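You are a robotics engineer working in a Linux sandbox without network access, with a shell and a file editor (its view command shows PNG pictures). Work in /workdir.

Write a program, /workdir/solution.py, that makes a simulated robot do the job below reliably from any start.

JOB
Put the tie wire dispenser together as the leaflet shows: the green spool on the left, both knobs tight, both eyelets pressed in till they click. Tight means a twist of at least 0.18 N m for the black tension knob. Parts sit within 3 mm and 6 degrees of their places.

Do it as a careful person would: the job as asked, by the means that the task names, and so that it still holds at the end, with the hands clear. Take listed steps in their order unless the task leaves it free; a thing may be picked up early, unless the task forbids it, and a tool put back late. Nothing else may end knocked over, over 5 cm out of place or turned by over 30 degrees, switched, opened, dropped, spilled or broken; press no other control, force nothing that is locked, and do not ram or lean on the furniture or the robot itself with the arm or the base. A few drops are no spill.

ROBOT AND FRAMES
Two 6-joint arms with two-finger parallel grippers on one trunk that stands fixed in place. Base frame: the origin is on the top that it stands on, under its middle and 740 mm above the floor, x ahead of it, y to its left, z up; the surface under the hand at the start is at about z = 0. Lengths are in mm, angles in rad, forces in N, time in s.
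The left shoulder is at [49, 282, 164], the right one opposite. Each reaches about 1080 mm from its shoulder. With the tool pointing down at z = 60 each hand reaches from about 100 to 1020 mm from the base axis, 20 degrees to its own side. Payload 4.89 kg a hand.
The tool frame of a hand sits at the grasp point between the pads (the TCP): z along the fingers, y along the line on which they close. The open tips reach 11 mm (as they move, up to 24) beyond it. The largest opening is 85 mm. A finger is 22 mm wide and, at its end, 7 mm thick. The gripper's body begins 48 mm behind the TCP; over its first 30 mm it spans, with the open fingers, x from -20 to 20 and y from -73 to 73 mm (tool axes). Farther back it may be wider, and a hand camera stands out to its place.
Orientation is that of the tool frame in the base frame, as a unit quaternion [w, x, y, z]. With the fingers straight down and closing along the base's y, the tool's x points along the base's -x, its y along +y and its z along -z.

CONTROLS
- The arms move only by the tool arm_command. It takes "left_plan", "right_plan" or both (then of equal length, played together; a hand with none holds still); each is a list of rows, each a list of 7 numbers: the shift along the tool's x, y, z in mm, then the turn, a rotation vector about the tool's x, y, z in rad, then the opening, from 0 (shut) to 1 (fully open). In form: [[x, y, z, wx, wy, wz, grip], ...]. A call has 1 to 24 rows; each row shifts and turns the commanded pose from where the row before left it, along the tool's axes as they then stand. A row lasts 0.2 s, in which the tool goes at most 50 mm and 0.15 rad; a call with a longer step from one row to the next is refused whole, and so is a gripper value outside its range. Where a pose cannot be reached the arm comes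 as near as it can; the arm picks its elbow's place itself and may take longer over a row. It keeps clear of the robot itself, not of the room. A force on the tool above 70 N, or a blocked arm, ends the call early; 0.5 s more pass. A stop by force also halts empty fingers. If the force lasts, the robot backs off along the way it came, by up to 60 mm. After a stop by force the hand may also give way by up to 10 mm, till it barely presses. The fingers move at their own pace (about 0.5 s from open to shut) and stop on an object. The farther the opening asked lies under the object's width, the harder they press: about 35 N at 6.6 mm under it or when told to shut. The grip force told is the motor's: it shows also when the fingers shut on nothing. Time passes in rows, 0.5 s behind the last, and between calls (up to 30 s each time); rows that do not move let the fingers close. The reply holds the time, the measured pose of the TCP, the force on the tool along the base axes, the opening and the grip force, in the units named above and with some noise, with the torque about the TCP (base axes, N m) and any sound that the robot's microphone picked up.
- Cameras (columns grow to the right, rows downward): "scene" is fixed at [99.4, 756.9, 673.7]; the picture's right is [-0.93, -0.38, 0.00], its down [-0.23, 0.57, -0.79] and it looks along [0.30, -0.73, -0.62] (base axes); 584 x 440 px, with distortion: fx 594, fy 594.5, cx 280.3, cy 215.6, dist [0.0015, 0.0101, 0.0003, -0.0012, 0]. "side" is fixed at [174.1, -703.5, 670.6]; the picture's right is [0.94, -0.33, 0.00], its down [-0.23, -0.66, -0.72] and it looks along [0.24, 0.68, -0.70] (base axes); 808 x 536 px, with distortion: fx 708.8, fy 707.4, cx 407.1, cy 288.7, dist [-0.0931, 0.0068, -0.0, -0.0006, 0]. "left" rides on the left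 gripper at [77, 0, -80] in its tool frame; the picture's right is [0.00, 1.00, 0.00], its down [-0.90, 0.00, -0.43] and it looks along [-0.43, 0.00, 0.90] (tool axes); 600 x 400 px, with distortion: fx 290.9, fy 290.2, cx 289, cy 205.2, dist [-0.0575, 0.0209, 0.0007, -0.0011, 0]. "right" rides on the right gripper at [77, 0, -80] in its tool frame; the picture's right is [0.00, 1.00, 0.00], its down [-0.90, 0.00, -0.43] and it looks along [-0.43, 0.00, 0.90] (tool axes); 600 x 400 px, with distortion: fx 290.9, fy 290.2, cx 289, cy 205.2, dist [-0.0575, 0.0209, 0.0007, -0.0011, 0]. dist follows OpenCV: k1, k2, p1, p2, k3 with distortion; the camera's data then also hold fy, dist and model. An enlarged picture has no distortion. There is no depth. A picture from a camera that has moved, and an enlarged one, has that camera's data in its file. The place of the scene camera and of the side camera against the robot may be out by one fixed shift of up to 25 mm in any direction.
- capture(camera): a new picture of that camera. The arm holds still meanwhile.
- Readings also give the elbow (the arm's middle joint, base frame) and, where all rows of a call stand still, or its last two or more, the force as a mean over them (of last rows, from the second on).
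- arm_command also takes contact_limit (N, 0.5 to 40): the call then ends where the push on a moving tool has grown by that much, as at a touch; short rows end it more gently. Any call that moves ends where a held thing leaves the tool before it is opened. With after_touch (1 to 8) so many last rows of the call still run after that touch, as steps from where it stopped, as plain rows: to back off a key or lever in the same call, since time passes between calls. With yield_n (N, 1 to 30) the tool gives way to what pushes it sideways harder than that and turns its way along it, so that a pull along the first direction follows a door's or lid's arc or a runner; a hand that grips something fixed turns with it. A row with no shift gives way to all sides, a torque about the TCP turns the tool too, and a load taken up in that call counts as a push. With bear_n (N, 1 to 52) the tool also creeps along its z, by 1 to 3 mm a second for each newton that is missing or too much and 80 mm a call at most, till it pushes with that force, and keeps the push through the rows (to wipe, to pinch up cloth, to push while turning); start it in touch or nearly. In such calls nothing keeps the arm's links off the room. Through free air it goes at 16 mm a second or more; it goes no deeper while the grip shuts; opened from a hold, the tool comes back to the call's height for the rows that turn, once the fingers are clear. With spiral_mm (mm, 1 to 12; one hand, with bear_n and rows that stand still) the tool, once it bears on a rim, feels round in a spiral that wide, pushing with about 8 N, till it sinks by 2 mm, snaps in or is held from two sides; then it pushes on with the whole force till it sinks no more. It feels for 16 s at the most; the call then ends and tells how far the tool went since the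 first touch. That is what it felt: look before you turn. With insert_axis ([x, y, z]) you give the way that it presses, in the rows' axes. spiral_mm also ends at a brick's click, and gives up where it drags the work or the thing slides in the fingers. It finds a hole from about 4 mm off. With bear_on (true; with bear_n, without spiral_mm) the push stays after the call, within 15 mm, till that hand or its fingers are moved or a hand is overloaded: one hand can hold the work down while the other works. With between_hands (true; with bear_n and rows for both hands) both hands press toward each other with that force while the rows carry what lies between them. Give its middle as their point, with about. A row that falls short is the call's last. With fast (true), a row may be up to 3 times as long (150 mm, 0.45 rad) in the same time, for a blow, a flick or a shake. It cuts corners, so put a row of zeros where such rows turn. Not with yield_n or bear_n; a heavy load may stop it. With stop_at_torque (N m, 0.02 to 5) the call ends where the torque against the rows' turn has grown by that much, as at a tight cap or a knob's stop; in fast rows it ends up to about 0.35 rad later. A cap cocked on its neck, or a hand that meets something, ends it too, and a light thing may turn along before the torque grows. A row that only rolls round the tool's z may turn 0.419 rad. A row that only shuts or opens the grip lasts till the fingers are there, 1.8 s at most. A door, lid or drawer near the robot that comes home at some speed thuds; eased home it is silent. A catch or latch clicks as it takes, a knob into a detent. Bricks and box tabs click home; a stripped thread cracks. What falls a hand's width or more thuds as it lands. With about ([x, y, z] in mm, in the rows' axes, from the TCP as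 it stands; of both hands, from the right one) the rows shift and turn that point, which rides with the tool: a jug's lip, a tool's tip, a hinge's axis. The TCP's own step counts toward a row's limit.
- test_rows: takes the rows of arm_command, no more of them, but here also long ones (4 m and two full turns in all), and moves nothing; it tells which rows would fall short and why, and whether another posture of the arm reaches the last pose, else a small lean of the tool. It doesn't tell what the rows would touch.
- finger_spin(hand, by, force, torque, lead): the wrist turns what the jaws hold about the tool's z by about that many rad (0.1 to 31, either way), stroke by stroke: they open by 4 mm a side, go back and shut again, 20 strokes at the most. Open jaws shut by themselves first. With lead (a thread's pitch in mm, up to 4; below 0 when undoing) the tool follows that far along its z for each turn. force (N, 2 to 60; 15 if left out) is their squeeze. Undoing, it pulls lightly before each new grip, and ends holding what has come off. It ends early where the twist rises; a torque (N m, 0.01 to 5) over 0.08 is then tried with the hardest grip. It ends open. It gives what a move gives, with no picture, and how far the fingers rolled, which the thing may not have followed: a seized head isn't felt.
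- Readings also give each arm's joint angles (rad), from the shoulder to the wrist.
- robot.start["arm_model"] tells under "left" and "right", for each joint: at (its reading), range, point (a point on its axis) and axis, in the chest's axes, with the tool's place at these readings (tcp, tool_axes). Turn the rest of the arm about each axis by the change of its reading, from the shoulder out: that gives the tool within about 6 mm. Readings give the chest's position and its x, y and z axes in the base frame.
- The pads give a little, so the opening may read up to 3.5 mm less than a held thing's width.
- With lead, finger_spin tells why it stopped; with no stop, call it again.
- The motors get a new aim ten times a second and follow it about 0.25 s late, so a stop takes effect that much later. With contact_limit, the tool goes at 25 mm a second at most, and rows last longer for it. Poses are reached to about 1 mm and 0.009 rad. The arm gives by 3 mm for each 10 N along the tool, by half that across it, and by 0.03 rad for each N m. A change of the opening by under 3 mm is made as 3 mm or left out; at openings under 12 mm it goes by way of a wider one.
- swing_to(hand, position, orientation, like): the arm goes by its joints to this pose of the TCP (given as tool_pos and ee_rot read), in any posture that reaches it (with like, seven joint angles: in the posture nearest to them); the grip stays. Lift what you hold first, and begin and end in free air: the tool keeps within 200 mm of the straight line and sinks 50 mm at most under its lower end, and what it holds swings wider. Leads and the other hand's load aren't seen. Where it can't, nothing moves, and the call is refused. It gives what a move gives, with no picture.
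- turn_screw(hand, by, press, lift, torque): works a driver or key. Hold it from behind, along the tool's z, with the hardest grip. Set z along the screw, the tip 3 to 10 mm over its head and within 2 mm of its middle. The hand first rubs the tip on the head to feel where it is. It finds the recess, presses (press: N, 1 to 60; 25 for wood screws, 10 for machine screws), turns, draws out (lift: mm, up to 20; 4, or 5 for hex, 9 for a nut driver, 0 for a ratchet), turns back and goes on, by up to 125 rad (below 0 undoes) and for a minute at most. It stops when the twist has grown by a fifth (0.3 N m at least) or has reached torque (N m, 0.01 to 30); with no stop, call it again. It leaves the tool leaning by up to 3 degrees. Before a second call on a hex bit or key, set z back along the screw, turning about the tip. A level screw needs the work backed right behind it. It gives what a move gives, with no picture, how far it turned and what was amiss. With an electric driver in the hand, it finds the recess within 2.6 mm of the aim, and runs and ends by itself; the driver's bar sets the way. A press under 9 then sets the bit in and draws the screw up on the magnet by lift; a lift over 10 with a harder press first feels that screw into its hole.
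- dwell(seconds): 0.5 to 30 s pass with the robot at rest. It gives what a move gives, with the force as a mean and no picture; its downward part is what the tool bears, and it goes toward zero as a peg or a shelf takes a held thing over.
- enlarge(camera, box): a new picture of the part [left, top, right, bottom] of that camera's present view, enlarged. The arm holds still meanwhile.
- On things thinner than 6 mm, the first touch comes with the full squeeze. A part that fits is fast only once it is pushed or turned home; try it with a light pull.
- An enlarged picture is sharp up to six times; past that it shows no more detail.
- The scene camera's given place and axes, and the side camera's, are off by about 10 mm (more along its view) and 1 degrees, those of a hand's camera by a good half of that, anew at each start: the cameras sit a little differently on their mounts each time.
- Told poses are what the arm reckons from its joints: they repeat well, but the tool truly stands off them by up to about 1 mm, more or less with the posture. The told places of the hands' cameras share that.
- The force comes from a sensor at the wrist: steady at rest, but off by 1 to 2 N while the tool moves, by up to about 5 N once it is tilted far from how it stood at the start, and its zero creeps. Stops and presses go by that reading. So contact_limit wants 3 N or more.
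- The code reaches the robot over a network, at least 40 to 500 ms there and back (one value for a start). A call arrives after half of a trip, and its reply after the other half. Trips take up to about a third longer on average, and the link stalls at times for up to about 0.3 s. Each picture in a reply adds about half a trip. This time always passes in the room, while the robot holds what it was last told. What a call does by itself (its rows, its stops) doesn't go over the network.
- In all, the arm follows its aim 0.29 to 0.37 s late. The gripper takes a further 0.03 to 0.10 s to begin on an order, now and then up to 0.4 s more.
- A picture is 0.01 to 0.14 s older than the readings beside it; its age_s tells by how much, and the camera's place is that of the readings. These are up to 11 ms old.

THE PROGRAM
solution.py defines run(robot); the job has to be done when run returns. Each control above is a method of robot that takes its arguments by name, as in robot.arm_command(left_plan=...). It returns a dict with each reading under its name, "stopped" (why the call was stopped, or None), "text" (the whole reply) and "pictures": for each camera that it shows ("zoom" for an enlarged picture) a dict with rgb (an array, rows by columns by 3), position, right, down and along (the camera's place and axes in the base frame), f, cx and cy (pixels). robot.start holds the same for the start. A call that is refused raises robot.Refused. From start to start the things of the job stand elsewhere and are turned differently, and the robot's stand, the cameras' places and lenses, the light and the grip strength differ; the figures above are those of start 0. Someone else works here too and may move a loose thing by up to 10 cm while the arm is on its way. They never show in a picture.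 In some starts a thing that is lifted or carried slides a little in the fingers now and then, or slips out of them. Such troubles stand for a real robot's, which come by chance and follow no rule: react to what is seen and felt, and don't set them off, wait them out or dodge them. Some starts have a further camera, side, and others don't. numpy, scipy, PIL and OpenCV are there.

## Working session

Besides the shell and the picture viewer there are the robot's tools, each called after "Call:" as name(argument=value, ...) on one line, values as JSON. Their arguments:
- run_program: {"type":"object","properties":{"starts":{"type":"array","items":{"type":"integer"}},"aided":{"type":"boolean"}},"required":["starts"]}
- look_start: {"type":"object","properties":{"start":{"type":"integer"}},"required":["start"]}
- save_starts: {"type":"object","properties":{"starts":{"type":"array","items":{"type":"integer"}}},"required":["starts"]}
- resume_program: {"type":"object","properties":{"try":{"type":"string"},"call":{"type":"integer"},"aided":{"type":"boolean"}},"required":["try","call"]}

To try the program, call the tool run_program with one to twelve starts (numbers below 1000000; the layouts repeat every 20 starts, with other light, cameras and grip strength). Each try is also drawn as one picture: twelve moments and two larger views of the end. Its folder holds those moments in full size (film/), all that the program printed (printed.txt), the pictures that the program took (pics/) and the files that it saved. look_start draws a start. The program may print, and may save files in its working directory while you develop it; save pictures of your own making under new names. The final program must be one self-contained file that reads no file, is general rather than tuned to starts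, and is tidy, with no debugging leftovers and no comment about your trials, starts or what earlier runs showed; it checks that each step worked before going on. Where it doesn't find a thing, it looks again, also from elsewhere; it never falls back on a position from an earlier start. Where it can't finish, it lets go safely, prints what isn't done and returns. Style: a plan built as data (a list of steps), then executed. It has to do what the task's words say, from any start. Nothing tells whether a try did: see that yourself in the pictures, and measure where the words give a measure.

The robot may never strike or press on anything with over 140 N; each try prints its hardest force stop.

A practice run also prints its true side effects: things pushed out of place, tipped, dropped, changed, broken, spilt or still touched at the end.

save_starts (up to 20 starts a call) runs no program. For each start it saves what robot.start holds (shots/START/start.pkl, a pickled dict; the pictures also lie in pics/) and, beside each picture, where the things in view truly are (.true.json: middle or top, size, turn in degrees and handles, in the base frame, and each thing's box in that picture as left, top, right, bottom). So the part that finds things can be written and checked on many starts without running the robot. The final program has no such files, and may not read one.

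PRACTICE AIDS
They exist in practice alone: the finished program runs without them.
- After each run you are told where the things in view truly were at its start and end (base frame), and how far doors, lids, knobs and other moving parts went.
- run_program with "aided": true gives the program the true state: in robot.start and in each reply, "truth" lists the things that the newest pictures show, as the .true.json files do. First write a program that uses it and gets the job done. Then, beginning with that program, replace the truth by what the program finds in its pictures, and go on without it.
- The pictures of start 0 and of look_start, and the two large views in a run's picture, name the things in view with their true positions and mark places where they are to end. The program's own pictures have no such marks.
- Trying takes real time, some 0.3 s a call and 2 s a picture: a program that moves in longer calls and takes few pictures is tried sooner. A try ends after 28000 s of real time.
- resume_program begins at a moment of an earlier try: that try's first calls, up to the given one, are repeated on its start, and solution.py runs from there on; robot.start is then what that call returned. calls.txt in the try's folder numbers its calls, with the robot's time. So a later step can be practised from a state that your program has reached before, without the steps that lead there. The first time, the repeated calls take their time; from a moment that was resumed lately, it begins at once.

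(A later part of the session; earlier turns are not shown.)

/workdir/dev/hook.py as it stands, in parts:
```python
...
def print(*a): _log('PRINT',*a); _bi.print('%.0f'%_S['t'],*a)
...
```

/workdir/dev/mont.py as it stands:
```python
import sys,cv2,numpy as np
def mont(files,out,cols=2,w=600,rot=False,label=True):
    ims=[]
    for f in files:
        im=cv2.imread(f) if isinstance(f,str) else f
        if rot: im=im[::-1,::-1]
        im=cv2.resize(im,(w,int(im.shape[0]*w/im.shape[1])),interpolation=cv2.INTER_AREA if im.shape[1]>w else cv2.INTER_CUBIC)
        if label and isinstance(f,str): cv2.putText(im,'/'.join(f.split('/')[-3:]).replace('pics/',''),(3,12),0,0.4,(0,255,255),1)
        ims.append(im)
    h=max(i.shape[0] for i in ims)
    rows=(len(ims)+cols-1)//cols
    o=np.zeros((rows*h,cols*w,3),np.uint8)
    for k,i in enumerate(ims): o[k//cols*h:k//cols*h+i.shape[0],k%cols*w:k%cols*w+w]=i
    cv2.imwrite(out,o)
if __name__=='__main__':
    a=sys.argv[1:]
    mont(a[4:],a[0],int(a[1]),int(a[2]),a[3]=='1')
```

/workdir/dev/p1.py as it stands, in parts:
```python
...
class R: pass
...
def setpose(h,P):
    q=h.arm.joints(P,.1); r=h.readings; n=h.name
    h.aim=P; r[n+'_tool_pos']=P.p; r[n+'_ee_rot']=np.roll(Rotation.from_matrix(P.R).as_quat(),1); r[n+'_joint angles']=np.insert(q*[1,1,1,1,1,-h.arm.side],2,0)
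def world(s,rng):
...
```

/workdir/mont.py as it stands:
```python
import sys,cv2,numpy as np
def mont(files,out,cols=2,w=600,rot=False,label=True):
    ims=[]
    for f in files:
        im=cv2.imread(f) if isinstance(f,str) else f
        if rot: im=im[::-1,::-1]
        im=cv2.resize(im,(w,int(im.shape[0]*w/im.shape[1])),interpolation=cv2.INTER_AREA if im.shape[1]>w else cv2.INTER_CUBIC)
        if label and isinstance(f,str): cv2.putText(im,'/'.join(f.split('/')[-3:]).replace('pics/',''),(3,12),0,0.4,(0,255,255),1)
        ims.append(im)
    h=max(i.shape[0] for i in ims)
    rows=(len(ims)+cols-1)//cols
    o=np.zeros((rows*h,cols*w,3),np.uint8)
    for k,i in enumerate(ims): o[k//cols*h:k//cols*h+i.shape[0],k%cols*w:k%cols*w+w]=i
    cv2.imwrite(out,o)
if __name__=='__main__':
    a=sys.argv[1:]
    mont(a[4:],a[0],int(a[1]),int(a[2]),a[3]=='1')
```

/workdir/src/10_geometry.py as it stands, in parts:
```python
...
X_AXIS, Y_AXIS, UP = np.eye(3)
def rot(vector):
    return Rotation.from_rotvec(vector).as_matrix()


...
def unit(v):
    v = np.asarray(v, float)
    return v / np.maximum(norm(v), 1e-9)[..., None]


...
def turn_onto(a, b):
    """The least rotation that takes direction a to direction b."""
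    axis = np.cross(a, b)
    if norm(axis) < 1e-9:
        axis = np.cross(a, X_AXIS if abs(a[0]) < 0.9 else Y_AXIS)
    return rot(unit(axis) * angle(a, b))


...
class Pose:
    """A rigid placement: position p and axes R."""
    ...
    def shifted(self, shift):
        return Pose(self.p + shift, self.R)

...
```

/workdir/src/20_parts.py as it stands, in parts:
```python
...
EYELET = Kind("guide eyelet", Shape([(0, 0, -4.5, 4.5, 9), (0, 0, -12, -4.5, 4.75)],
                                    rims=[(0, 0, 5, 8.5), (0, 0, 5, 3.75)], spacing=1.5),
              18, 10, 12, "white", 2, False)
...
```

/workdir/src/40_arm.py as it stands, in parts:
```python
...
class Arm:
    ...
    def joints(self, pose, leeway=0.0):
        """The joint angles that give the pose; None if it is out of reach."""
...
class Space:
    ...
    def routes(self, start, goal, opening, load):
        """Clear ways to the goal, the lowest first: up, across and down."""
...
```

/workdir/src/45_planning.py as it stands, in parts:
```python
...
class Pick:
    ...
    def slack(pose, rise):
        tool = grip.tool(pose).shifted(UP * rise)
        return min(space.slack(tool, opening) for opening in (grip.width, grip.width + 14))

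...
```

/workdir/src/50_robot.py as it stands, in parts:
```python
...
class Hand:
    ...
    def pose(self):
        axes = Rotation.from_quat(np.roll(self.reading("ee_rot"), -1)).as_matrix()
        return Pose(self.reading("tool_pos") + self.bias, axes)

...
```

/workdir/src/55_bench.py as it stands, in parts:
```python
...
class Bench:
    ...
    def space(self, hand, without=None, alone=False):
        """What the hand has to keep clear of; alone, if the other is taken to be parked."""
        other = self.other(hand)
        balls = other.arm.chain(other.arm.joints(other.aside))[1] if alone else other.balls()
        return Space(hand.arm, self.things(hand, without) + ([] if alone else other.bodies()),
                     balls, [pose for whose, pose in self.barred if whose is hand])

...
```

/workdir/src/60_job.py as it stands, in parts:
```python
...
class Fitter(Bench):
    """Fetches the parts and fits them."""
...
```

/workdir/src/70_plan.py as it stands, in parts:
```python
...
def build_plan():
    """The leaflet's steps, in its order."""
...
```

```bash
cd /workdir && sed -n 36,110p src/40_arm.py; cat dev/hook.py; cat dev/p1.py; ls runs | tail -30
```

```text
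        out = np.array([np.cos(swing), np.sin(swing), 0])
        bend = np.arccos(np.clip(pose.z[1] * out[0] - pose.z[0] * out[1], -1, 1))
        lean = np.arctan2(-pose.z @ out, -pose.z[2])
        ahead = np.cos(lean) * out - np.sin(lean) * UP
        a, b = (wrist - WRIST_AHEAD * ahead) @ out, wrist[2] - WRIST_AHEAD * ahead[2]
        elbow = np.arccos(np.clip((a * a + b * b - UPPER_ARM ** 2 - FOREARM ** 2) / (2 * UPPER_ARM * FOREARM), -1, 1))
        lift = np.arctan2(a, b) - np.arctan2(FOREARM * np.sin(elbow), UPPER_ARM + FOREARM * np.cos(elbow))
        roll = np.arctan2(ahead @ pose.R[:, 1], -ahead @ pose.R[:, 0])
        q = np.array([swing, lift, elbow, lift + elbow - lean, bend, -self.side * roll])
        return q if np.all((q > JOINT_LOW - leeway) & (q < JOINT_HIGH + leeway)) else None

    def chain(self, q):
        """The tool's pose at these joint angles, and the middles of the balls that stand for the links."""
        out, aside = np.array([(np.cos(q[0]), np.sin(q[0]), 0), (-np.sin(q[0]), np.cos(q[0]), 0)])
        upper, fore, raised = (np.sin(a) * out + np.cos(a) * UP for a in (q[1], q[1] + q[2], q[1] + q[2] - q[3]))
        ahead = np.cross(aside, raised)
        z = np.cos(q[4]) * aside - np.sin(q[4]) * raised
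        axes = np.column_stack([-ahead, np.cross(ahead, z), z]) @ rot(UP * -self.side * q[5])
        nodes = SHOULDER + np.cumsum([-120 * UP, 120 * UP, 138 * aside, UPPER_ARM * upper, -131 * aside,
                                      FOREARM * fore, 127 * aside, WRIST_AHEAD * ahead, 100 * z], axis=0)
        balls = nodes[BALL_LINK] * (1 - BALL_SHARE) + nodes[BALL_LINK + 1] * BALL_SHARE
        return self.mirrored(Pose(nodes[-2] + TOOL_LENGTH * z, axes)), balls * self.mirror


def hand_at(pose, opening, load=None):
    """Fingers, hand and what they hold, as things."""
    bodies = [Thing(fingers(round(opening)), pose), Thing(HAND, pose)]
    return bodies + ([load.moved(pose @ load.pose)] if load else [])


def straight(start, goal, step=ROW_SHIFT, turn=ROW_TURN):
    """Poses on the straight way to the goal, a row apart."""
    distance, bend = start.gap(goal)
    count = int(max(distance / step, bend / turn)) + 1
    return [start.toward(goal, (i + 1) / count) for i in range(count)]


class Space:
    """What an arm has to keep clear of: things, itself, the balls of the other arm, and poses that are barred."""

    def __init__(self, arm, things, other_balls, barred=()):
        self.arm, self.things, self.other_balls, self.barred = arm, things, other_balls, barred

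    def slack(self, pose, opening, load=None, leeway=0.0):
        """How much room the arm has beyond its margins, up to TRAVEL_SLACK."""
        q = self.arm.joints(pose, leeway)
        if q is None or any(np.all(np.less(pose.gap(barred), (15, 0.3))) for barred in self.barred):
            return -np.inf
        balls = self.arm.chain(q)[1]
        moving, wrist, trunk = BALL_LINK >= 2, BALL_LINK >= 6, BALL_LINK <= 2
        between = norm(balls[:, None] - np.vstack([balls, self.other_balls])) - BALL_RADIUS[:, None]
        between -= np.tile(BALL_RADIUS, 2)
        gaps = [between[moving, len(balls):].min(), between[wrist, :trunk.sum()].min()]
        gaps += [(thing.distance(balls[moving], 100) - BALL_RADIUS[moving]).min() - JOINT_CAP for thing in self.things]
        near = np.concatenate([BALL_LINK <= 4, BALL_LINK >= 0])
        centres, radii = np.vstack([balls, self.other_balls])[near], np.tile(BALL_RADIUS, 2)[near]
        bodies = hand_at(pose, opening, load)
        gaps += [(body.distance(centres, 110) - radii).min() for body in bodies]
        return min(TRAVEL_SLACK, min(gaps) - LINK_MARGIN,
                   *(body.gap(thing, TRAVEL_SLACK + margin + 1) - margin
                     for body, margin in zip(bodies, (FINGER_MARGIN, HAND_MARGIN, 0)) for thing in self.things))

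    def swing(self, start, goal):
        """Poses, a row apart, by which the joints turn evenly from start to goal; None if either is out of reach."""
        first, last = self.arm.joints(start, 0.1), self.arm.joints(goal, 0.1)
        if first is None or last is None:
            return None
        shares = np.linspace(0, 1, 13)
        poses = [self.arm.chain(first + (last - first) * share)[0] for share in shares]
        rows = np.cumsum([0] + [np.max(np.divide(a.gap(b), (0.9 * ROW_SHIFT, 0.95 * ROW_TURN))) + 1e-6
                                for a, b in zip(poses, poses[1:])])
        return [self.arm.chain(first + (last - first) * share)[0]
                for share in np.interp(np.linspace(0, rows[-1], int(rows[-1]) + 2), rows, shares)]

    def routes(self, start, goal, opening, load):


# ======== development hook ========
import pickle as _pk, time as _tm, traceback as _tb, os as _os, io as _io, builtins as _bi
np.set_printoptions(precision=1,suppress=True,linewidth=220)
_G=globals(); _S={'n':0,'call':0,'t':0,'depth':0,'truth':[],'f':None,'ind':0}
def _log(*a):
    if _S['f'] is None: _S['f']=open('log.txt','w')
    _bi.print('%6.1f'%_S['t'],' '*_S['ind'],*a,file=_S['f'],flush=True)
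def print(*a): _log('PRINT',*a); _bi.print('%.0f'%_S['t'],*a)
def _d(x):
    if isinstance(x,Pose): return '%s z%s'%(x.p,np.array2string(x.z,precision=3))
    if isinstance(x,Thing): return '<%s %s>'%(x.kind.name if x.kind else 'thing',_d(x.pose))
    if isinstance(x,Hand): return x.name
    if isinstance(x,Seat): return '<seat %s %+d>'%(x.kind.name,x.pose.p[1])
    if isinstance(x,Kind): return x.name
    if isinstance(x,Grip): return '<%s tau %.0f held %s>'%(x.face,np.degrees(x.tilt),_d(x.held))
    if isinstance(x,Goal): return 'OTHER' if x is OTHER_HAND else 'ELSEWHERE' if x is ELSEWHERE else '<goal %s>'%x.poses[0].p
    if isinstance(x,Pick): return '<pick %s %s open %.0f %s cost %.1f>'%(x.hand.name,_d(x.grip),x.opening,_d(x.goal),x.cost)
    if isinstance(x,Placing): return '<placing %s drop %.0f>'%(x.pose.p,x.drop)
    if isinstance(x,View): return 'view'
    if isinstance(x,(list,tuple)): return '[%s]'%', '.join(map(_d,x)) if len(x)<4 else '[%d]'%len(x)
    if isinstance(x,float): return '%.2f'%x
    return str(x)[:60]
class _P(_pk.Pickler):
    def persistent_id(s,o):
        if isinstance(o,Kind): return ('K',KINDS.index(o))
        if isinstance(o,Shape):
            for i,k in enumerate(KINDS):
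                if o is k.shape: return ('S',i)
            for n in ('FOOT','BOARD','HAND'):
                if o is _G[n]: return ('G',n)
            return ('N',o.rods.tolist(),o.boxes.reshape(-1,6).tolist(),o.spacing)
        if isinstance(o,View):
            p=dict(o.picture); p['rgb']=cv2.imencode('.png',p['rgb'])[1]
            return ('V',p,(o.mount.p,o.mount.R),o.reference,o.screens,getattr(o,'tool',None))
        if isinstance(o,Thing): return ('T',o.shape,o.pose,o.kind)
        if isinstance(o,Pose): return ('P',o.p.tolist(),o.R.tolist())
_vi=View.__init__
def _init(s,picture,mount=Pose(),reference=(0,0,0),screens=()):
    _vi(s,picture,mount,reference,screens); s.picture,s.mount,s.reference=picture,mount,reference
View.__init__=_init
def _draw(v,things,text):
    im=(255*(v.picture['rgb'][...,::-1]/255.)**.7).astype(np.uint8).copy()
    for t,c in things:
        for u in v.outline(t)[1]: cv2.circle(im,tuple((u*16).astype(int)),18,c,-1,cv2.LINE_AA,4)
    cv2.putText(im,text,(4,24),0,.7,(0,255,255),2); return im
def _true(t):
    if not t.kind: return ''
    c=t.middle; L=[x for x in _S['truth'] if t.kind.name.split()[-1] in x['name'] and 'centre' in x]
    if not L: return ''
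    x=min(L,key=lambda x:norm(np.array(x['centre'])-c)); return 'err %s tilt %.0f/%s'%(c-x['centre'],np.degrees(angle(t.pose.z,UP)),x.get('tilt'))
def _vision(name):
    f=_G[name]
    def g(*a,**k):
        _S['depth']+=1; t0=_tm.process_time()
        try: r=f(*a,**k)
        finally: _S['depth']-=1
        if _S['depth']==0:
            _S['n']+=1; n=_S['n']; views=a[1] if isinstance(a[1],list) else [a[1]]; g0=a[0][0] if isinstance(a[0],list) else a[0]
            t=r[0] if isinstance(r,tuple) else r
            _log('#%03d'%n,name,_d(g0),'->',_d(t),*(['m',' '.join('%.2f'%v.match(t) for v in views),_true(t)] if t else []),_d(r[1]) if isinstance(r,tuple) else '','%.1fs'%(_tm.process_time()-t0))
            b=_io.BytesIO(); _P(b).dump((name,a,k,r,_S['truth'])); open('v%03d.pkl'%n,'wb').write(b.getvalue())
            cv2.imwrite('v%03d.jpg'%n,_draw(views[-1],[(t,(0,255,0))] if t else [(g0,(0,0,255))],'%d %s %s'%(n,name,g0.kind.name if g0.kind else '')))
        return r
    _G[name]=g
for _n in ('recognise','refit','fit_held','calibrate'): _vision(_n)
def _trace(cls,name):
    f=getattr(cls,name)
    def g(s,*a,**k):
        _log('>',name,*map(_d,a)); _S['ind']+=1
        try: r=f(s,*a,**k)
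        except Exception as e: _log('!',type(e).__name__,e); raise
        finally: _S['ind']-=1
        if r is not None: _log('<',name,_d(r))
        return r
    setattr(cls,name,g)
for _c in (Bench,Fitter):
    for _n,_f in list(vars(_c).items()):
        if callable(_f) and _n not in ('__init__','other','mounted','things','space','look','missing','go_to','park','seat_goal','free_spots','staging_goals','as_held','follow_leads','look_closely'): _trace(_c,_n)
class _Robot:
    def __init__(s,r): s._r=r; s.start=r.start; s.Refused=r.Refused
    def __getattr__(s,n):
        f=getattr(s._r,n)
        def g(**k):
            _S['call']+=1
            try: r=f(**k)
            except s.Refused as e: _log('c%d'%_S['call'],n,'REFUSED',e); raise
            _S['t']=r.get('time',_S['t']); _S['truth']=r.get('truth') or _S['truth']
            h='left' if 'left_plan' in k or k.get('hand')=='left' else 'right'; o={a:b for a,b in k.items() if 'plan' not in a}
            if n=='test_rows':
                if 'short' in r['text']: _log('c%d'%_S['call'],r['text'][:200])
            elif n!='enlarge':
                _log('c%d'%_S['call'],h[0].upper(),len(k.get(h+'_plan',[])) or n,o or '',np.array(r[h+'_tool_pos']),'F',np.array(r[h+'_ft_force']),'Tz %.3f'%r[h+'_ft_torque'][2],'w',r[h+'_grip_width'],'g',r[h+'_grip_force'],'j6 %.2f'%r[h+'_joint angles'][-1],r.get('heard') or '',r.get('stopped') or '',
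                     r['text'].split('\n')[0][:300] if n!='arm_command' or 'spiral_mm' in k else '')
            if _S['t']>_LIMIT: raise SystemExit
            return r
        return g
_LIMIT=2500; _run=run
def run(robot):
    try: _run(_Robot(robot))
    except SystemExit: print('dev time limit')
    except Exception: _log(_tb.format_exc()); _bi.print(_tb.format_exc()[-900:])
exec(open('dev/base.py').read())
import json
class R: pass
def truth(s):
    th={}
    for f in sorted(glob.glob(f'shots/{s}/pics/*.true.json')):
        for t in json.load(open(f))['things']: th[t['name'],tuple(t['centre'])]=t
    return list(th.values())
def setpose(h,P):
    q=h.arm.joints(P,.1); r=h.readings; n=h.name
    h.aim=P; r[n+'_tool_pos']=P.p; r[n+'_ee_rot']=np.roll(Rotation.from_matrix(P.R).as_quat(),1); r[n+'_joint angles']=np.insert(q*[1,1,1,1,1,-h.arm.side],2,0)
def world(s,rng):
    robot=R(); robot.start=pickle.load(open(f'shots/{s}/start.pkl','rb')); b=Fitter(robot); T=truth(s)
    B=[t['centre'] for t in T if 'board' in t['name']]; F=np.array(B[0])+[10,0,0] if B else np.array([t['centre'] for t in T if 'leaflet' in t['name']][0])*[1,0,0]-[262,0,0]; b.foot=Thing(FOOT,Pose([F[0],F[1],14])); b.board=Thing(BOARD,b.foot.pose)
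    for h in b.hands: h.foot=b.foot; setpose(h,h.aside)
    lf=[t for t in T if 'leaflet' in t['name']][0]
    b.clutter=[Thing(LEAFLET,Pose([lf['centre'][0]-96.5,lf['centre'][1],0],rot(UP*np.radians(lf['yaw']+90))@rot(Y_AXIS*SHEET_LEAN))),
       Thing(Shape(boxes=[(-109,109,-127,127,0,45),(-84,84,-102,102,0,130)],spacing=20),Pose([F[0]-21,F[1]+580,0]))]
    sup=[b.table,b.board]
    for t in T:
        K=kind_of(t)
        if not K: continue
        c=np.array(t['centre'],float); tl=np.radians(t['tilt']%180); best=None
        if K is BRIDGE: cands=[Pose(c,rot(UP*np.radians(t['yaw']+90))@rot(X_AXIS*p)@rot(Y_AXIS*sg*tl)) for sg in(1,-1) for p in (np.arange(-.16,.17,.04) if tl else [0])]; cands=[P@Pose([0,0,25]) for P in cands]
        else: cands=[Pose(c,rot(UP*a)@rot(Y_AXIS*tl))@Pose([0,0,{KNOB:2.5,EYELET:3.5}.get(K,0)]) for a in YAWS+rng.uniform(0,.26)]; rng.shuffle(cands)
        g=lambda P:min(x.distance(K.shape.points@P.R.T+P.p).min() for x in sup)
        P=max(cands,key=lambda P:round(min(g(P),0)*2))
        if g(P)>-4 or K is BRIDGE: P=P.shifted(UP*(.2-g(P)))
        p=part_at(K,P); b.loose.append(p)
    return b
def go(b,h,goal,tag):
    t0=time.time(); r=next(b.space(h).routes(h.pose,goal,max(h.width,30),h.load),None)
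    if r is None: print('      NO ROUTE',tag)
    setpose(h,goal); return len(r or [])
if __name__=='__main__':
  rng=np.random.default_rng(0)
  for s in map(int,sys.argv[1:]):
    b=world(s,rng); tt=time.time(); rows=0
    for st in build_plan():
        if st.action is not Fitter.place: continue
        seat=st.seat; goal=b.seat_goal(seat); t0=time.time()
        part=next((p for p in b.loose if p.kind is seat.kind),None)
        if part is None: print(s,st.name,'absent'); b.filled.append(seat); continue
        for rep in range(3):
            h=b.hands[int(part.pose.p[1]<0)]; setpose(b.other(h),b.other(h).aside); views=[]; h.readings[h.name+'_grip_width']=85
            for i in range(2):
                P=plan_look(b.space(h,part),h.pose,part,195+part.kind.shape.radius,views)
                if P is None: print(s,st.name,'NO LOOK'); break
                rows+=go(b,h,P,'look'); v=R(); v.camera=P@CAMERA; views.append(v)
            try: pk=b.plan_fetch(part,seat,goal,h)
            except Mishap as e: print(s,st.name,'FAIL',part.pose.p,part.pose.z,round(time.time()-t0,1)); b.loose.remove(part); break
            h2=pk.hand; setpose(b.other(h2),b.other(h2).aside); tool=pk.grip.tool(pk.part.pose); g=pk.grip
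            h2.readings[h2.name+'_grip_width']=pk.opening; rows+=go(b,h2,tool.shifted(-tool.z*APPROACH),'pre'); b.loose.remove(part)
            h2.kind,h2.grip=part.kind,g; h2.readings[h2.name+'_grip_width']=g.width; setpose(h2,tool.shifted(UP*40))
            way='direct' if pk.goal is goal else 'pass' if pk.goal is OTHER_HAND else 'ELSEWHERE' if pk.goal is ELSEWHERE else 'stage'
            if pk.goal is OTHER_HAND:
                tk=passing_grip(g); o=b.other(h2); m=plan_passing(b.space(h2,alone=True),b.space(o,alone=True),g,tk)
                if m is None: print('NO MEETING'); break
                rows+=go(b,h2,g.tool(m.pose),'give'); T=tk.tool(m.pose); rows+=go(b,o,T.shifted(-T.z*APPROACH),'take'); way+=' %s st %.0f %.0f'%(m.pose.p,g.held.inverse().p[1],tk.held.inverse().p[1])
                setpose(o,T); h2.grip=None; setpose(h2,h2.pose.shifted(-h2.pose.z*80)); o.kind,o.grip=BRIDGE,tk; o.readings[o.name+'_grip_width']=22; setpose(o,T.shifted(-T.z*80)); rows+=go(b,h2,h2.aside,'away'); h2=o
            G=goal if pk.goal is OTHER_HAND else b.as_held(h2) if pk.goal is ELSEWHERE else pk.goal; 
            if G is not goal:
                sp=[b.space(e,alone=True) for e in b.hands]; hd=[p for p in G.poses if any(lies_open(s_,part_at(h2.kind,p)) for s_ in sp)]
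                print('   handy',len(hd),'of',len(G.poses))
                if plan_placing(b.space(h2),h2.grip,replace(G,poses=hd)): G=replace(G,poses=hd)
            pl=plan_placing(b.space(h2),h2.grip,G)
            if pl is None: print(s,st.name,'NO PLACING'); h2.grip=None; break
            T=h2.grip.tool(pl.pose); rows+=go(b,h2,T.shifted(UP*(G.entry+16)),'carry'); h2.grip=None
            if pk.cost>1.5 or way!='direct' or time.time()-t0>4: print(s,st.name[:17].ljust(17),part.pose.p.round(),'tilt %d'%np.degrees(angle(part.pose.z,UP)),h2.name[0] if h2 is not h else '',g.face if part.kind is BRIDGE else '','tau %d lean %d'%(np.degrees(g.tilt),np.degrees(angle(tool.z,-UP))),'gc %.1f play %d cost %.1f drop %d'%(g.cost,pk.opening-g.width,pk.cost,pl.drop),way,'%.1fs'%(time.time()-t0))
            setpose(h2,T.shifted(UP*(G.entry+45)))
            if G is goal: break
            part=part_at(part.kind,pl.pose); b.loose.insert(0,part)
        b.filled.append(seat)
    print(s,'rows',rows,'cpu',round(time.time()-tt))
014_start1
014_start4
015_start0
015_start13
015_start2
015_start8
016_start1
016_start12
016_start3
016_start4
017_start10
017_start11
017_start12
017_start14
017_start15
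017_start3
017_start5
017_start6
017_start7
017_start9
020_start0
020_start11
020_start15
020_start16
020_start17
020_start18
020_start19
020_start5
020_start6
020_start9
```

```bash
cd /workdir && cat dev/lg.sh; grep -n "PRINT" runs/020_start0/log.txt | head; grep -n "PRINT" runs/020_start11/log.txt | head -20; grep -n "PRINT" runs/020_start18/log.txt | head -20
```

```text
#!/bin/sh
# usage: lg.sh run t0 t1
awk -v a=$2 -v b=$3 '$1+0>=a && $1+0<=b' runs/$1/log.txt | grep -v -E "> (travel|measure_load|measure_dispenser|carry|plan_fetch|pick_up|fetch|let_go)|< (measure_disp|carry|pick_up|fetch|measure_load)" | sed -E 's/stopped in row ([0-9]+) \([a-z]+ hand\): /STOP\1 /; s/the commanded pose.*//; s/the force on the tool changed.*/touch/; s/ +/ /g; s/\[ /[/g; s/ z\[-?0\. -?0\. 1\. ?\]//g; s/contact_limit/CL/; s/Tz -?0\.0[0-4]0 //' | cut -c1-${4:-200}
757: 729.8  PRINT left eyelet set in: the left hand has no clear way
770: 734.9  PRINT left eyelet set in: the left hand has no clear way
782: 736.9  PRINT left eyelet set in: the left hand has no clear way
794: 738.9  PRINT left eyelet set in: the left hand has no clear way
806: 741.0  PRINT left eyelet set in: the left hand has no clear way
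818: 743.0  PRINT left eyelet set in: the left hand has no clear way
830: 744.8  PRINT left eyelet set in: the left hand has no clear way
842: 746.6  PRINT left eyelet set in: the left hand has no clear way
850: 748.4  PRINT hands clear: the left hand has no clear way
858: 750.2  PRINT hands clear: the left hand has no clear way
694: 703.5  PRINT guide bridge: the guide bridge is no longer in the left hand
889: 850.3  PRINT right eyelet set in: the guide eyelet is no longer in the right hand
1015:1016.3  PRINT right eyelet set in: the guide eyelet is no longer in the right hand
1161:1209.5  PRINT right eyelet set in: the guide eyelet can't be had in a fit grip
1298:1389.8  PRINT right eyelet set in: the guide eyelet can't be had in a fit grip
1334:1434.8  PRINT right eyelet set in: the guide eyelet is no longer in the right hand
1480:1631.1  PRINT right eyelet set in: the guide eyelet can't be had in a fit grip
1617:1814.8  PRINT right eyelet set in: the guide eyelet can't be had in a fit grip
1754:1998.3  PRINT right eyelet set in: the guide eyelet can't be had in a fit grip
1762:2006.7  PRINT Not done: right eyelet set in, right eyelet clicked home
308: 257.5  PRINT right thrust collar: the fingers missed the thrust collar
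325: 268.8  PRINT right thrust collar: the thrust collar isn't where it was seen
824: 770.2  PRINT left eyelet clicked home: the eyelet doesn't click
854: 800.1  PRINT left eyelet clicked home: the eyelet doesn't click
884: 829.9  PRINT left eyelet clicked home: the eyelet doesn't click
914: 860.0  PRINT left eyelet clicked home: the eyelet doesn't click
944: 889.7  PRINT left eyelet clicked home: the eyelet doesn't click
974: 920.3  PRINT left eyelet clicked home: the eyelet doesn't click
1004: 950.1  PRINT left eyelet clicked home: the eyelet doesn't click
1034: 980.2  PRINT left eyelet clicked home: the eyelet doesn't click
1042: 989.5  PRINT Not done: left eyelet clicked home, right eyelet set in, right eyelet clicked home
```

```bash
cd /workdir && sed -n 700,772p runs/020_start0/log.txt | cut -c1-230; echo ------; grep -n "c46[2-6] " runs/020_start18/log.txt | cut -c1-600
```

```text
 669.5      c404 R 1  [ 415.4 -256.6   40.8] F [ 0.   0.1 -0.1] Tz 0.010 w 17.5 g 35.1 j6 0.18   
 671.4     c405 R 6 {'contact_limit': 6.5} [ 415.9 -256.6   66. ] F [-0.3 -0.2 -0.7] Tz 0.000 w 17.5 g 34.5 j6 0.18   
 671.4    < pick_up <pick right <top tau -90 held [ 0.   0.  17.6] z[-1.  0. -0.]> open 36 ELSEWHERE cost 12.0>
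 671.4    > set_down right <goal [ 314.3 -169.4   23. ]>
 671.4     > hover right <goal [ 314.3 -169.4   23. ]>
 671.4      > travel right [ 314.2 -169.4   56.6] z[ 0.005 -0.002 -1.   ]
 674.5       c407 R 9  [ 313.4 -169.3   57.7] F [0.6 0.6 0.4] Tz 0.020 w 17.5 g 35.4 j6 -0.03   
 674.5     < hover <placing [ 314.3 -169.4   23. ] drop 0>
 674.5     > measure_load right
 674.5      #084 fit_held <guide eyelet [ 313.4 -169.7   40.2] z[ 0.911  0.413 -0.001]> -> <guide eyelet [ 313.5 -169.4   40.4] z[0.911 0.412 0.005]> m 0.81 err [-0.7  0.1  0.3] tilt 90/90  0.1s
 674.5     < measure_load 0.01
 676.7     c409 R 6 {'contact_limit': 5} [ 313.8 -169.1   40.2] F [-0.1  0.   1.8] Tz 0.030 w 17.5 g 34.5 j6 -0.03  stopped in row 6 (right hand): the force on the tool changed by as much as was asked; the commanded pose now lies 
 676.7     > let_go right 40
 677.8      c410 R 1  [ 313.8 -169.1   40.2] F [0.  0.3 0.4] Tz 0.030 w 29.5 g 0.1 j6 -0.03   
 679.3      c411 R 4  [ 313.9 -169.4   80.1] F [ 0.7 -0.4 -0.6] Tz 0.000 w 29.5 g 0.0 j6 -0.03   
 679.3    > inspect right <guide eyelet [ 313.8 -169.1   23. ] z[0.91  0.414 0.004]>
 679.3     > travel right [ 302.9 -175.4  130.6] z[ 0.  0. -1.] 85.00
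 680.9      c413 R 3  [ 303.1 -175.6  130.3] F [ 0.4 -0.2  0.1] Tz 0.000 w 85.2 g 0.1 j6 -0.13   
 680.9     #085 recognise <guide eyelet [ 313.8 -169.1   23. ] z[0. 0. 1.]> -> <guide eyelet [ 313.7 -168.8   23.1] z[0.914 0.405 0.012]> m 0.80 err [-0.5 -0.2  0.1] tilt 89/90  0.5s
 680.9     > travel right [ 320.  -179.7  130.7] z[ 0.  0. -1.] 85.00
 685.5      c416 R 14  [ 319.6 -179.5  129.9] F [-0.1  0.  -0.4] Tz 0.010 w 85.2 g 0.0 j6 -1.74   
 685.5     #086 recognise <guide eyelet [ 313.7 -168.8   23.1] z[0. 0. 1.]> -> <guide eyelet [ 314.1 -168.7   22. ] z[0.914 0.406 0.004]> m 0.79 0.81 err [-0.1 -0.1 -1. ] tilt 90/90  0.9s
 685.5    < inspect <guide eyelet [ 314.4 -169.2   23.2] z[0.914 0.406 0.004]>
 685.5    > pick_up <guide eyelet [ 314.4 -169.2   23.2] z[0.914 0.406 0.004]> <seat guide eyelet +48> <goal [332.8  78.5  93. ]> right
 685.5     > plan_fetch <guide eyelet [ 314.4 -169.2   23.2] z[0.914 0.406 0.004]> <seat guide eyelet +48> <goal [332.8  78.5  93. ]> right
 685.5     < plan_fetch <pick left <top tau 60 held [ 0.   0.  21.6] z[ 0.866  0.    -0.5  ]> open 36 <goal [ 314.3 -169.4   26. ]> cost 7.7>
 685.5     > travel right [ 370. -560.  400.] z[ 0.  0. -1.] 85.00
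 703.5      c419 R 18  [ 370.  -559.9  399.5] F [0.  0.4 0.1] Tz 0.010 w 85.2 g 0.0 j6 -0.83   
 703.5     > grasp left <guide eyelet [ 314.4 -169.2   23.2] z[0.914 0.406 0.004]> <top tau 60 held [ 0.   0.  21.6] z[ 0.866  0.    -0.5  ]> 36 <guide eyelet [ 314.4 -169.2   23.2] z[0.914 0.406 0.004]>
 703.5      > travel left [ 351.4 -152.7   94.1] z[-0.454 -0.201 -0.868] 36 [[ 324.2 -164.8   42. ] z[-0.454 -0.201 -0.868]]
 709.6       c421 L 24  [ 349.5 -154.3  131.1] F [ 1.5 -0.5 -1.6] Tz -0.060 w 35.5 g 0.0 j6 -2.06   
 710.9       c422 L 3  [ 352.5 -152.6   94.6] F [ 1.5 -0.8 -1.7] Tz -0.080 w 35.5 g 0.0 j6 -2.06   
 710.9      #087 refit <guide eyelet [ 314.4 -169.2   23.2] z[0.914 0.406 0.004]> -> <guide eyelet [ 315.  -167.    23.2] z[0.914 0.406 0.004]> m 0.88 err [0.8 1.6 0.1] tilt 90/90  0.0s
 712.2      c424 L 2  [ 335.4 -157.9   63.7] F [ 1.9 -0.6 -1.4] Tz -0.070 w 35.5 g 0.1 j6 -2.05   
 714.1      c425 L 6 {'contact_limit': 6.0} [ 324.6 -162.7   42. ] F [ 1.5 -0.5 -1.2] Tz -0.040 w 35.5 g 0.1 j6 -2.03   
 715.2      c426 L 1  [ 325.4 -162.5   42.1] F [ 1.5 -0.8 -1.9] Tz -0.070 w 18.0 g 34.6 j6 -2.03   
 717.1     c427 L 6 {'contact_limit': 6.5} [ 325.4 -163.2   66.9] F [ 1.6 -0.7 -2.3] Tz -0.080 w 18.0 g 35.1 j6 -2.03   
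 717.1    < pick_up <pick left <top tau 60 held [ 0.   0.  21.6] z[ 0.866  0.    -0.5  ]> open 36 <goal [ 314.3 -169.4   26. ]> cost 7.7>
 717.1    > set_down left <goal [ 314.3 -169.4   26. ]>
 717.1     > hover left <goal [ 314.3 -169.4   26. ]>
 717.1      > travel left [ 330.5 -178.8   52.8] z[-0.75   0.433 -0.5  ]
 723.9       c429 L 24  [ 330.9 -178.8  104.4] F [ 3.8 -1.9 -3. ] Tz 0.010 w 18.0 g 35.0 j6 0.15   
 725.2       c430 L 3  [ 330.9 -179.    53.3] F [ 3.8 -2.1 -2.8] Tz -0.020 w 18.0 g 35.0 j6 0.16   
 725.2     < hover <placing [ 314.3 -169.4   26. ] drop 0>
 725.2     > measure_load left
 725.2      #088 fit_held <guide eyelet [ 314.3 -169.1   42.2] z[-0.001  0.004  1.   ]> -> <guide eyelet [ 314.3 -169.2   42.1] z[-0.006  0.007  1.   ]> m 0.87 err [-0.7  0.8  2.6] tilt 1/1  0.1s
 725.2     < measure_load 0.01
 727.2     c432 L 6 {'contact_limit': 5} [ 330.7 -178.9   39.4] F [ 3.9 -1.9 -2.2] Tz 0.030 w 18.0 g 34.7 j6 0.16  stopped in row 6 (left hand): the force on the tool changed by as much as was asked; the commanded pose now lies on
 727.2     > let_go left 40
 728.3      c433 L 1  [ 330.7 -178.9   39.3] F [ 3.9 -1.7 -3.1] Tz 0.030 w 29.5 g 0.1 j6 0.16   
 729.8      c434 L 4  [ 331.1 -179.2   79.2] F [ 3.3 -1.8 -3.4] Tz -0.030 w 30.0 g 0.0 j6 0.16   
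 729.8    > inspect right <guide eyelet [ 314.2 -169.    28.7] z[ 0.001 -0.003  1.   ]>
 729.8     > travel left [370. 560. 400.] z[ 0.  0. -1.] 85.00
 729.8      ! NoWay the left hand has no clear way
 729.8     ! NoWay the left hand has no clear way
 729.8    ! NoWay the left hand has no clear way
 729.8   ! NoWay the left hand has no clear way
 729.8  PRINT left eyelet set in: the left hand has no clear way
 729.8  > recover
 731.3   c435 L 1  [ 331.1 -179.1   79.1] F [ 3.5 -1.9 -3.6] Tz -0.040 w 40.0 g 0.1 j6 0.16   
 734.0   c436 L 10  [ 331.3 -179.7  200. ] F [ 4.2 -2.4 -3.6] Tz -0.030 w 40.0 g 0.1 j6 0.16   
 734.9   c437 R 1  [ 370.2 -559.8  399.5] F [0.2 0.7 0.4] Tz 0.020 w 85.2 g 0.1 j6 -0.83   
 734.9  > place <seat guide eyelet +48>
 734.9   > fetch <seat guide eyelet +48>
 734.9    > inspect right <guide eyelet [ 314.2 -169.    28.7] z[ 0.001 -0.003  1.   ]>
 734.9     > travel left [370. 560. 400.] z[ 0.  0. -1.] 85.00
 734.9      ! NoWay the left hand has no clear way
 734.9     ! NoWay the left hand has no clear way
 734.9    ! NoWay the left hand has no clear way
 734.9   ! NoWay the left hand has no clear way
 734.9  PRINT left eyelet set in: the left hand has no clear way
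 734.9  > recover
 736.0   c438 L 1  [ 331.3 -179.5  200.9] F [ 3.6 -2.1 -3.6] Tz -0.020 w 50.0 g 0.1 j6 0.16   
------
790: 736.0    c462 R 1  [333.1  78.6 124.7] F [-0.1 -0.9 -0.4] Tz 0.030 w 18.0 g 40.5 j6 0.06   
791: 737.3    c463 R 3 {'contact_limit': 5.5} [333.5  78.7 121.4] F [-0.4 -0.2  0.6] Tz 0.020 w 18.0 g 40.8 j6 0.06  stopped in row 3 (right hand): the force on the tool changed by as much as was asked; the commanded pose now lies on the row's line, as far along as the tool got 
792: 741.1    c464 R 2 {'bear_n': 9, 'spiral_mm': 3, 'insert_axis': [0.01270415702238679, -0.0009259174046202864, 0.9998963686038292]} [333.   77.4 114.6] F [-0.4 -0.8  0.7] Tz 0.030 w 17.7 g 41.2 j6 0.04 snap stopped in row 2 (right hand): it sank and bears again, or is held from two sides; the commanded pose is now the measured one time: 741.1
794: 742.3    c465 R 1  [334.   77.5 114.3] F [ 0.2 -1.  -0.5] Tz 0.010 w 29.7 g 0.0 j6 0.04   
795: 743.9    c466 R 4  [333.9  77.3 166.7] F [-0.4 -0.4 -0.7] Tz 0.000 w 29.7 g 0.0 j6 0.04   
```

```bash
cd /workdir && cat dev/base.py | head -30; cat > dev/p6.py <<'E'
exec(open('dev/p1.py').read().split("if __name__")[0])
rng=np.random.default_rng(0); b=world(0,rng)
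b.loose=[p for p in b.loose if p.kind is EYELET]
b.filled=[s.seat for s in build_plan() if s.action is Fitter.place and s.seat.kind is not EYELET]
h=b.hands[0]; print(b.foot.pose.p,[c.pose.p for c in b.clutter])
z=unit([-0.75,0.433,-0.5])
for height in (79,200):
  best=None
  for a in np.arange(0,6.28,.01):
    P=Pose([331.1,-179.2,height],turn_onto(UP,z)@rot(UP*a)); q=h.arm.joints(P,.1)
    if q is not None and (best is None or abs(-q[5]-.16)<best[0]): best=abs(-q[5]-.16),P,q
  _,P,q=best; print(q,P.R.round(2))
  setpose(h,P); sp=b.space(h)
  print([round(sp.slack(P.shifted(UP*d),85,None,.1),1) for d in range(0,400,30)])
  print([h.arm.joints(P.shifted(UP*d),.1) for d in range(0,400,60)])
  rs=list(itertools.islice(sp.routes(P,h.aside,85,None),0,7)); print(len(rs),[len(r) for r in rs])
E
python dev/p6.py
```

```text
import pickle,sys,glob,time
sys.path.insert(0,'dev')
from mont import mont
for f in sorted(glob.glob('src/*.py')): exec(compile(open(f).read(),f,'exec'))
np.set_printoptions(precision=2,suppress=True,linewidth=200)
_vi=View.__init__
def _init(s,picture,*a,**k): _vi(s,picture,*a,**k); s.rgb=picture['rgb']
View.__init__=_init
def draw(v,things,text=''):
    im=(255*(v.rgb[...,::-1]/255.)**.7).astype(np.uint8).copy()
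    for t in things:
        for u in v.outline(t)[1]: cv2.circle(im,tuple((u*16).astype(int)),22,(0,255,0),-1,cv2.LINE_AA,4)
    cv2.putText(im,text,(4,24),0,.8,(0,255,255),2)
    return im
def runs(): return sorted(glob.glob('runs/*_start*/truth.pkl'))
def load(f): return pickle.load(open(f.replace('truth','log'),'rb')),pickle.load(open(f,'rb'))
CAL=pickle.load(open('dev/cal.pkl','rb'))
def kind_of(t):
    n=t['name']
    for k,K in (('green',GREEN_SPOOL),('bare',BARE_SPOOL),('pad',PAD),('collar',COLLAR),('knob',KNOB),('eyelet',EYELET),('bridge',BRIDGE)):
        if k in n: return K
def mkview(f,l):
    c=CAL[f,l['hand']]; v=View(l['pic'],Pose(c[2],c[3]),REF.get((f,l['hand']),(0,0,0))); v.screens=[Thing(fingers(round(l['w'])),v.told@CAMERA.inverse())]; v.foot=Thing(FOOT,Pose(c[0],c[1])); return v
def directions(n,low):
    i=np.arange(n); z=1-(1-low)*i/(n-1); a=i*2.39996; r=np.sqrt(1-z*z); return np.stack([r*np.cos(a),r*np.sin(a),z],1)
REF={}
for _f in runs():
    _L,_T=load(_f)
    for _l in _L:
        if _l['tag']=='wide' and (_f,_l['hand']) in CAL: _w=mkview(_f,_l); REF[_f,_l['hand']]=wood_tone(_w,_w.foot)
[375.  30.  14.] [array([536.5,  64. ,   0. ]), array([354., 610.,   0.])]
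[ 0.84  1.14  0.57  0.69  1.3  -0.16] [[-0.43  0.5  -0.75]
 [ 0.25  0.87  0.43]
 [ 0.87 -0.   -0.5 ]]
[15.0, 15.0, 15.0, 15.0, -inf, -inf, -inf, -inf, -inf, -inf, -inf, -inf, -inf, -inf]
[array([ 0.84,  1.14,  0.57,  0.69,  1.3 , -0.16]), array([ 0.84,  1.12,  0.46,  0.56,  1.3 , -0.16]), None, None, None, None, None]
0 []Traceback (most recent call last):
  File "/workdir/dev/p6.py", line 12, in <module>
    _,P,q=best; print(q,P.R.round(2))
    ^^^^^
TypeError: cannot unpack non-iterable NoneType object
```

```bash
cd /workdir && sh dev/lg.sh 020_start18 705 770 | head -60; grep -h -A1 "> measure_dispenser .*eyelet" runs/020_*/log.txt runs/017_*/log.txt | grep refit | sed -E 's/.* m ([0-9.]+) err/\1/' | cut -c1-50 | paste - - - 
```

```text
 707.2 c437 R 7 [357.5 -202.3 138.1] F [-0.1 0. -0.1] w 85.2 g 0.1 j6 -0.66 
 707.2 #089 recognise <guide eyelet [350.3 -214.6 30.9]> -> <guide eyelet [348.3 -214.2 27.9]> m 0.82 err [-1.7 0.8 1.4] tilt 0/5 0.5s
 711.4 c440 R 11 [308.9 -214.9 128.9] F [0.3 -1.7 -0.7] Tz 0.050 w 85.2 g 0.1 j6 0.32 
 711.4 #090 recognise <guide eyelet [348.3 -214.2 27.9]> -> <guide eyelet [348.9 -214. 27.1] z[-0.092 -0.009 0.996]> m 0.87 0.93 err [-0.8 1. 0.6] tilt 5/5 1.1s
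 711.4 < inspect <guide eyelet [349.3 -214. 26.6] z[-0.092 -0.009 0.996]>
 711.4 < plan_fetch <pick right <top tau 0 held [0. 0. 20.6] z[0. 0. -1.]> open 36 <goal [333.7 78.8 93.3]> cost 0.1>
 711.4 > grasp right <guide eyelet [349.3 -214. 26.6] z[-0.092 -0.009 0.996]> <top tau 0 held [0. 0. 20.6] z[0. 0. -1.]> 36 <guide eyelet [349.3 -214. 26.6] z[-0.092 -0.009 0.996]>
 714.7 c443 R 4 [341.4 -215.2 106.8] F [-0.2 -0.6 -0.5] w 36.0 g 0.0 j6 -0.02 
 714.7 #091 refit <guide eyelet [349.3 -214. 26.6] z[-0.092 -0.009 0.996]> -> <guide eyelet [349.3 -213.8 26.6] z[-0.092 -0.009 0.996]> m 0.91 err [-0.4 1.3 0.1] tilt 5/5 0.0s
 716.2 c445 R 2 [344.6 -214.3 71.1] F [0.1 -1.2 -0.4] w 36.0 g 0.1 j6 -0.02 
 718.2 c446 R 6 {'CL': 6.0} [347. -214.5 47.2] F [0.1 -0.8 -0.4] w 36.0 g 0.1 j6 -0.02 
 719.4 c447 R 1 [347. -214.5 47.5] F [-0.4 -1.2 0.8] w 18.0 g 41.4 j6 -0.02 
 721.4 c448 R 6 {'CL': 6.5} [347. -214.7 71.8] F [-0.5 -1.3 -0.5] w 18.0 g 40.7 j6 -0.02 
 721.4 > put_in right <seat guide eyelet +48>
 721.4 > hover right <goal [333.7 78.8 93.3]>
 725.6 c450 R 14 [347.6 91.8 136.6] F [0. -0.5 -0.3] w 18.0 g 40.8 j6 0.04 
 725.6 < hover <placing [333.7 78.8 93.3] drop 0>
 725.6 #092 fit_held <guide eyelet [347.5 92.1 116.1] z[0.006 0.002 1. ]> -> <guide eyelet [347.3 92.4 116. ] z[0.011 0.008 1. ]> m 0.87 err [-1.8 0.4 0.5] tilt 1/1 0.1s
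 725.6 #093 refit <guide bridge [332.6 31.1 84.5]> -> <guide bridge [331.4 31.7 84.4]> m 0.69 err [-1.6 1.7 0.4] tilt 0/0 0.1s
 727.3 c453 R 1 [333.1 78.8 135.8] F [0.2 -0.7 -0.3] w 18.0 g 40.5 j6 0.05 
 728.3 c454 R 1 [332.2 79. 124.4] F [-0.7 -0.6 -0.7] w 18.0 g 40.7 j6 0.05 
 729.6 c455 R 3 {'CL': 5.5} [332.9 79.1 121.3] F [-0.6 -0.6 0.5] w 18.0 g 40.5 j6 0.05 STOP3 touch
 731.2 c456 R 4 {'CL': 6.5} [332.8 78.8 134.8] F [-0.1 -0.4 -0.4] w 18.0 g 40.0 j6 0.05 
 731.2 > hover right <goal [333.7 78.8 93.3]>
 733.3 c458 R 4 [347.9 90.8 136.7] F [-0.1 -0.4 -0.2] w 18.0 g 40.8 j6 0.04 
 733.3 < hover <placing [333.7 78.8 93.3] drop 0>
 733.3 #094 fit_held <guide eyelet [347.4 91.5 116.1] z[-0.001 -0.001 1. ]> -> <guide eyelet [347.3 92.1 116.3] z[0.004 0.003 1. ]> m 0.86 err [-1.7 0.1 0.8] tilt 0/1 0.1s
 733.3 #095 refit <guide bridge [332.6 31.1 84.5]> -> <guide bridge [331.3 31.8 84.4]> m 0.69 err [-1.7 1.8 0.4] tilt 0/0 0.1s
 735.0 c461 R 1 [332.8 78.4 136.5] F [0. -0.9 -0.5] w 18.0 g 40.8 j6 0.05 
 736.0 c462 R 1 [333.1 78.6 124.7] F [-0.1 -0.9 -0.4] w 18.0 g 40.5 j6 0.06 
 737.3 c463 R 3 {'CL': 5.5} [333.5 78.7 121.4] F [-0.4 -0.2 0.6] w 18.0 g 40.8 j6 0.06 STOP3 touch
 741.1 c464 R 2 {'bear_n': 9, 'spiral_mm': 3, 'insert_axis': [0.01270415702238679, -0.0009259174046202864, 0.9998963686038292]} [333. 77.4 114.6] F [-0.4 -0.8 0.7] w 17.7 g 41.2 j6 0.04 snap STOP2 it 
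 742.3 c465 R 1 [334. 77.5 114.3] F [0.2 -1. -0.5] w 29.7 g 0.0 j6 0.04 
 743.9 c466 R 4 [333.9 77.3 166.7] F [-0.4 -0.4 -0.7] w 29.7 g 0.0 j6 0.04 
 743.9 > find_seated right <seat guide eyelet +48>
 743.9 #096 refit <guide eyelet [332.9 79.1 94. ]> -> <guide eyelet [332.4 79.4 93. ]> m 0.87 err [-0.6 1.4 -0.5] tilt 0/0 0.0s
 743.9 < find_seated <guide eyelet [332.4 79.4 93. ]>
 743.9 > press_home <seat guide eyelet +48>
 743.9 > stand_over <seat guide eyelet +48>
 745.7 c469 R 2 [332.8 78.7 168.2] F [0. -0.2 -0.8] w 29.7 g 0.1 j6 0.05 
 745.7 > find_seated right <seat guide eyelet +48>
 745.7 #097 refit <guide eyelet [332.9 79.1 94. ]> -> <guide eyelet [332.4 79.2 92.8]> m 0.88 err [-0.6 1.2 -0.7] tilt 0/0 0.0s
 745.7 < find_seated <guide eyelet [332.4 79.2 92.8]>
 745.7 < stand_over [right, [332.4 79.2 93.5] z[0. 0. -1.]]
 747.2 c471 R 1 [332.8 78.7 168.2] F [0. -0.1 -0.9] w 0.0 g 33.1 j6 0.05 
 748.6 c472 R 3 [332.9 78.9 128.2] F [0. -0.7 -0.4] w 0.0 g 32.5 j6 0.05 
 749.9 c473 R 2 {'CL': 4} [332.9 78.9 122.5] F [-0.3 -0.5 0.5] w 0.0 g 32.7 j6 0.04 STOP2 touch
 752.3 c474 R 8 {'bear_n': 24} [333.2 79.1 122.4] F [-2. -5.7 23.3] w 0.0 g 30.9 j6 0.04 
 753.9 c475 R 4 [332.4 79.1 129.7] F [-0.2 -0.9 -0.9] w 0.0 g 32.8 j6 0.04 
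 754.9 c476 R 1 [332.3 78.9 131.6] F [-0.3 -0.3 -0.9] w 0.0 g 32.9 j6 0.05 
 756.1 c477 R 1 [332.1 78.9 128.4] F [-0.7 -0.2 -1. ] w 0.0 g 33.3 j6 0.04 
 757.5 c478 R 3 {'CL': 4} [332.6 79. 122.4] F [-0.4 0.1 0.2] w 0.0 g 33.1 j6 0.04 STOP3 touch
 760.0 c479 R 8 {'bear_n': 32} [333.3 79. 122.4] F [-2.8 -7.2 32.9] w 0.0 g 30.8 j6 0.04 
 761.5 c480 R 4 [332.6 78.6 128.6] F [-0.3 -0.4 -1.1] w 0.0 g 33.4 j6 0.04 
 762.5 c481 R 1 [332.5 79. 131.6] F [0.1 -0.2 -0.6] w 0.0 g 33.7 j6 0.04 
 763.6 c482 R 1 [332.5 79.1 128.7] F [0.3 -0.6 -0.2] w 0.0 g 32.9 j6 0.05 
 765.0 c483 R 3 {'CL': 4} [332.5 79. 122.2] F [-0.4 -0.5 0.9] w 0.0 g 33.5 j6 0.05 STOP3 touch
 767.4 c484 R 8 {'bear_n': 40} [333. 79. 122.3] F [-3.6 -8.8 37.7] w 0.0 g 31.3 j6 0.05 
 769.2 c485 R 5 [332. 78.9 127.5] F [-0.5 -0.6 -0.7] w 0.0 g 32.9 j6 0.05 
0.57 [ 0.6 -0.  -0.3] tilt 0/0  0.1s	0.64 [ 0.5 -1.1 -0.3] tilt 0/0  0.1s	0.67 [-0.2 -0.3  0.5] tilt 0/0  0.1s
0.63 [-0.3 -0.1  0.5] tilt 0/0  0.1s	0.68 [-0.1  0.2  0.2] tilt 0/0  0.1s	0.72 [ 0.5 -0.2  0.3] tilt 0/0  0.1s
0.72 [ 0.6 -0.1  0.3] tilt 0/0  0.1s	0.62 [ 0.5 -0.8  0.1] tilt 0/0  0.1s	0.55 [-0.5 -1.   0.2] tilt 0/0  0.1s
0.69 [-1.6  1.7  0.4] tilt 0/0  0.1s	0.69 [-1.7  1.8  0.4] tilt 0/0  0.1s	0.69 [-0.5  0.5  0.1] tilt 0/0  0.1s
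0.68 [-0.6  0.6  0.1] tilt 0/0  0.1s	0.71 [-0.4 -0.3  0.1] tilt 0/0  0.1s	0.70 [ 0.1 -1.8 -0.5] tilt 0/0  0.1s
0.67 [-0.8 -1.6 -0.5] tilt 0/0  0.1s	0.69 [0.1 0.8 0.1] tilt 0/0  0.1s	0.76 [0.  0.1 0.1] tilt 0/0  0.1s
0.68 [-0.   0.2  0.1] tilt 0/0  0.1s	0.69 [ 0.1 -0.4 -0.2] tilt 0/0  0.1s	0.76 [-0.5 -0.2 -0.2] tilt 0/0  0.1s
0.63 [-0.1  0.3 -0.1] tilt 0/0  0.1s	0.63 [ 0.1 -0.1 -0.1] tilt 0/0  0.1s	0.69 [-0.1 -0.2 -0.1] tilt 0/0  0.1s
0.64 [-0.7  0.  -0.4] tilt 0/0  0.1s	0.68 [-0.8 -0.3 -0.3] tilt 0/0  0.1s	0.67 [-0.9 -0.1 -0.3] tilt 0/0  0.1s
0.60 [-0.2  0.8 -0.3] tilt 0/0  0.1s	0.59 [-0.2  0.7 -0.3] tilt 0/0  0.1s	0.61 [-0.1  0.6 -0.3] tilt 0/0  0.1s
0.82 [-0.4  0.5 -0.3] tilt 0/0  0.1s	0.63 [1.  0.  0.2] tilt 0/0  0.1s	0.64 [ 0.  -0.3  0.2] tilt 0/0  0.1s
0.63 [-0.5  0.4 -0.5] tilt 0/0  0.1s	0.63 [-0.3  0.1 -0.5] tilt 0/0  0.1s	0.61 [-0.4  0.5 -0.5] tilt 0/0  0.1s
0.79 [-0.9  0.1 -0.5] tilt 0/0  0.1s		
```

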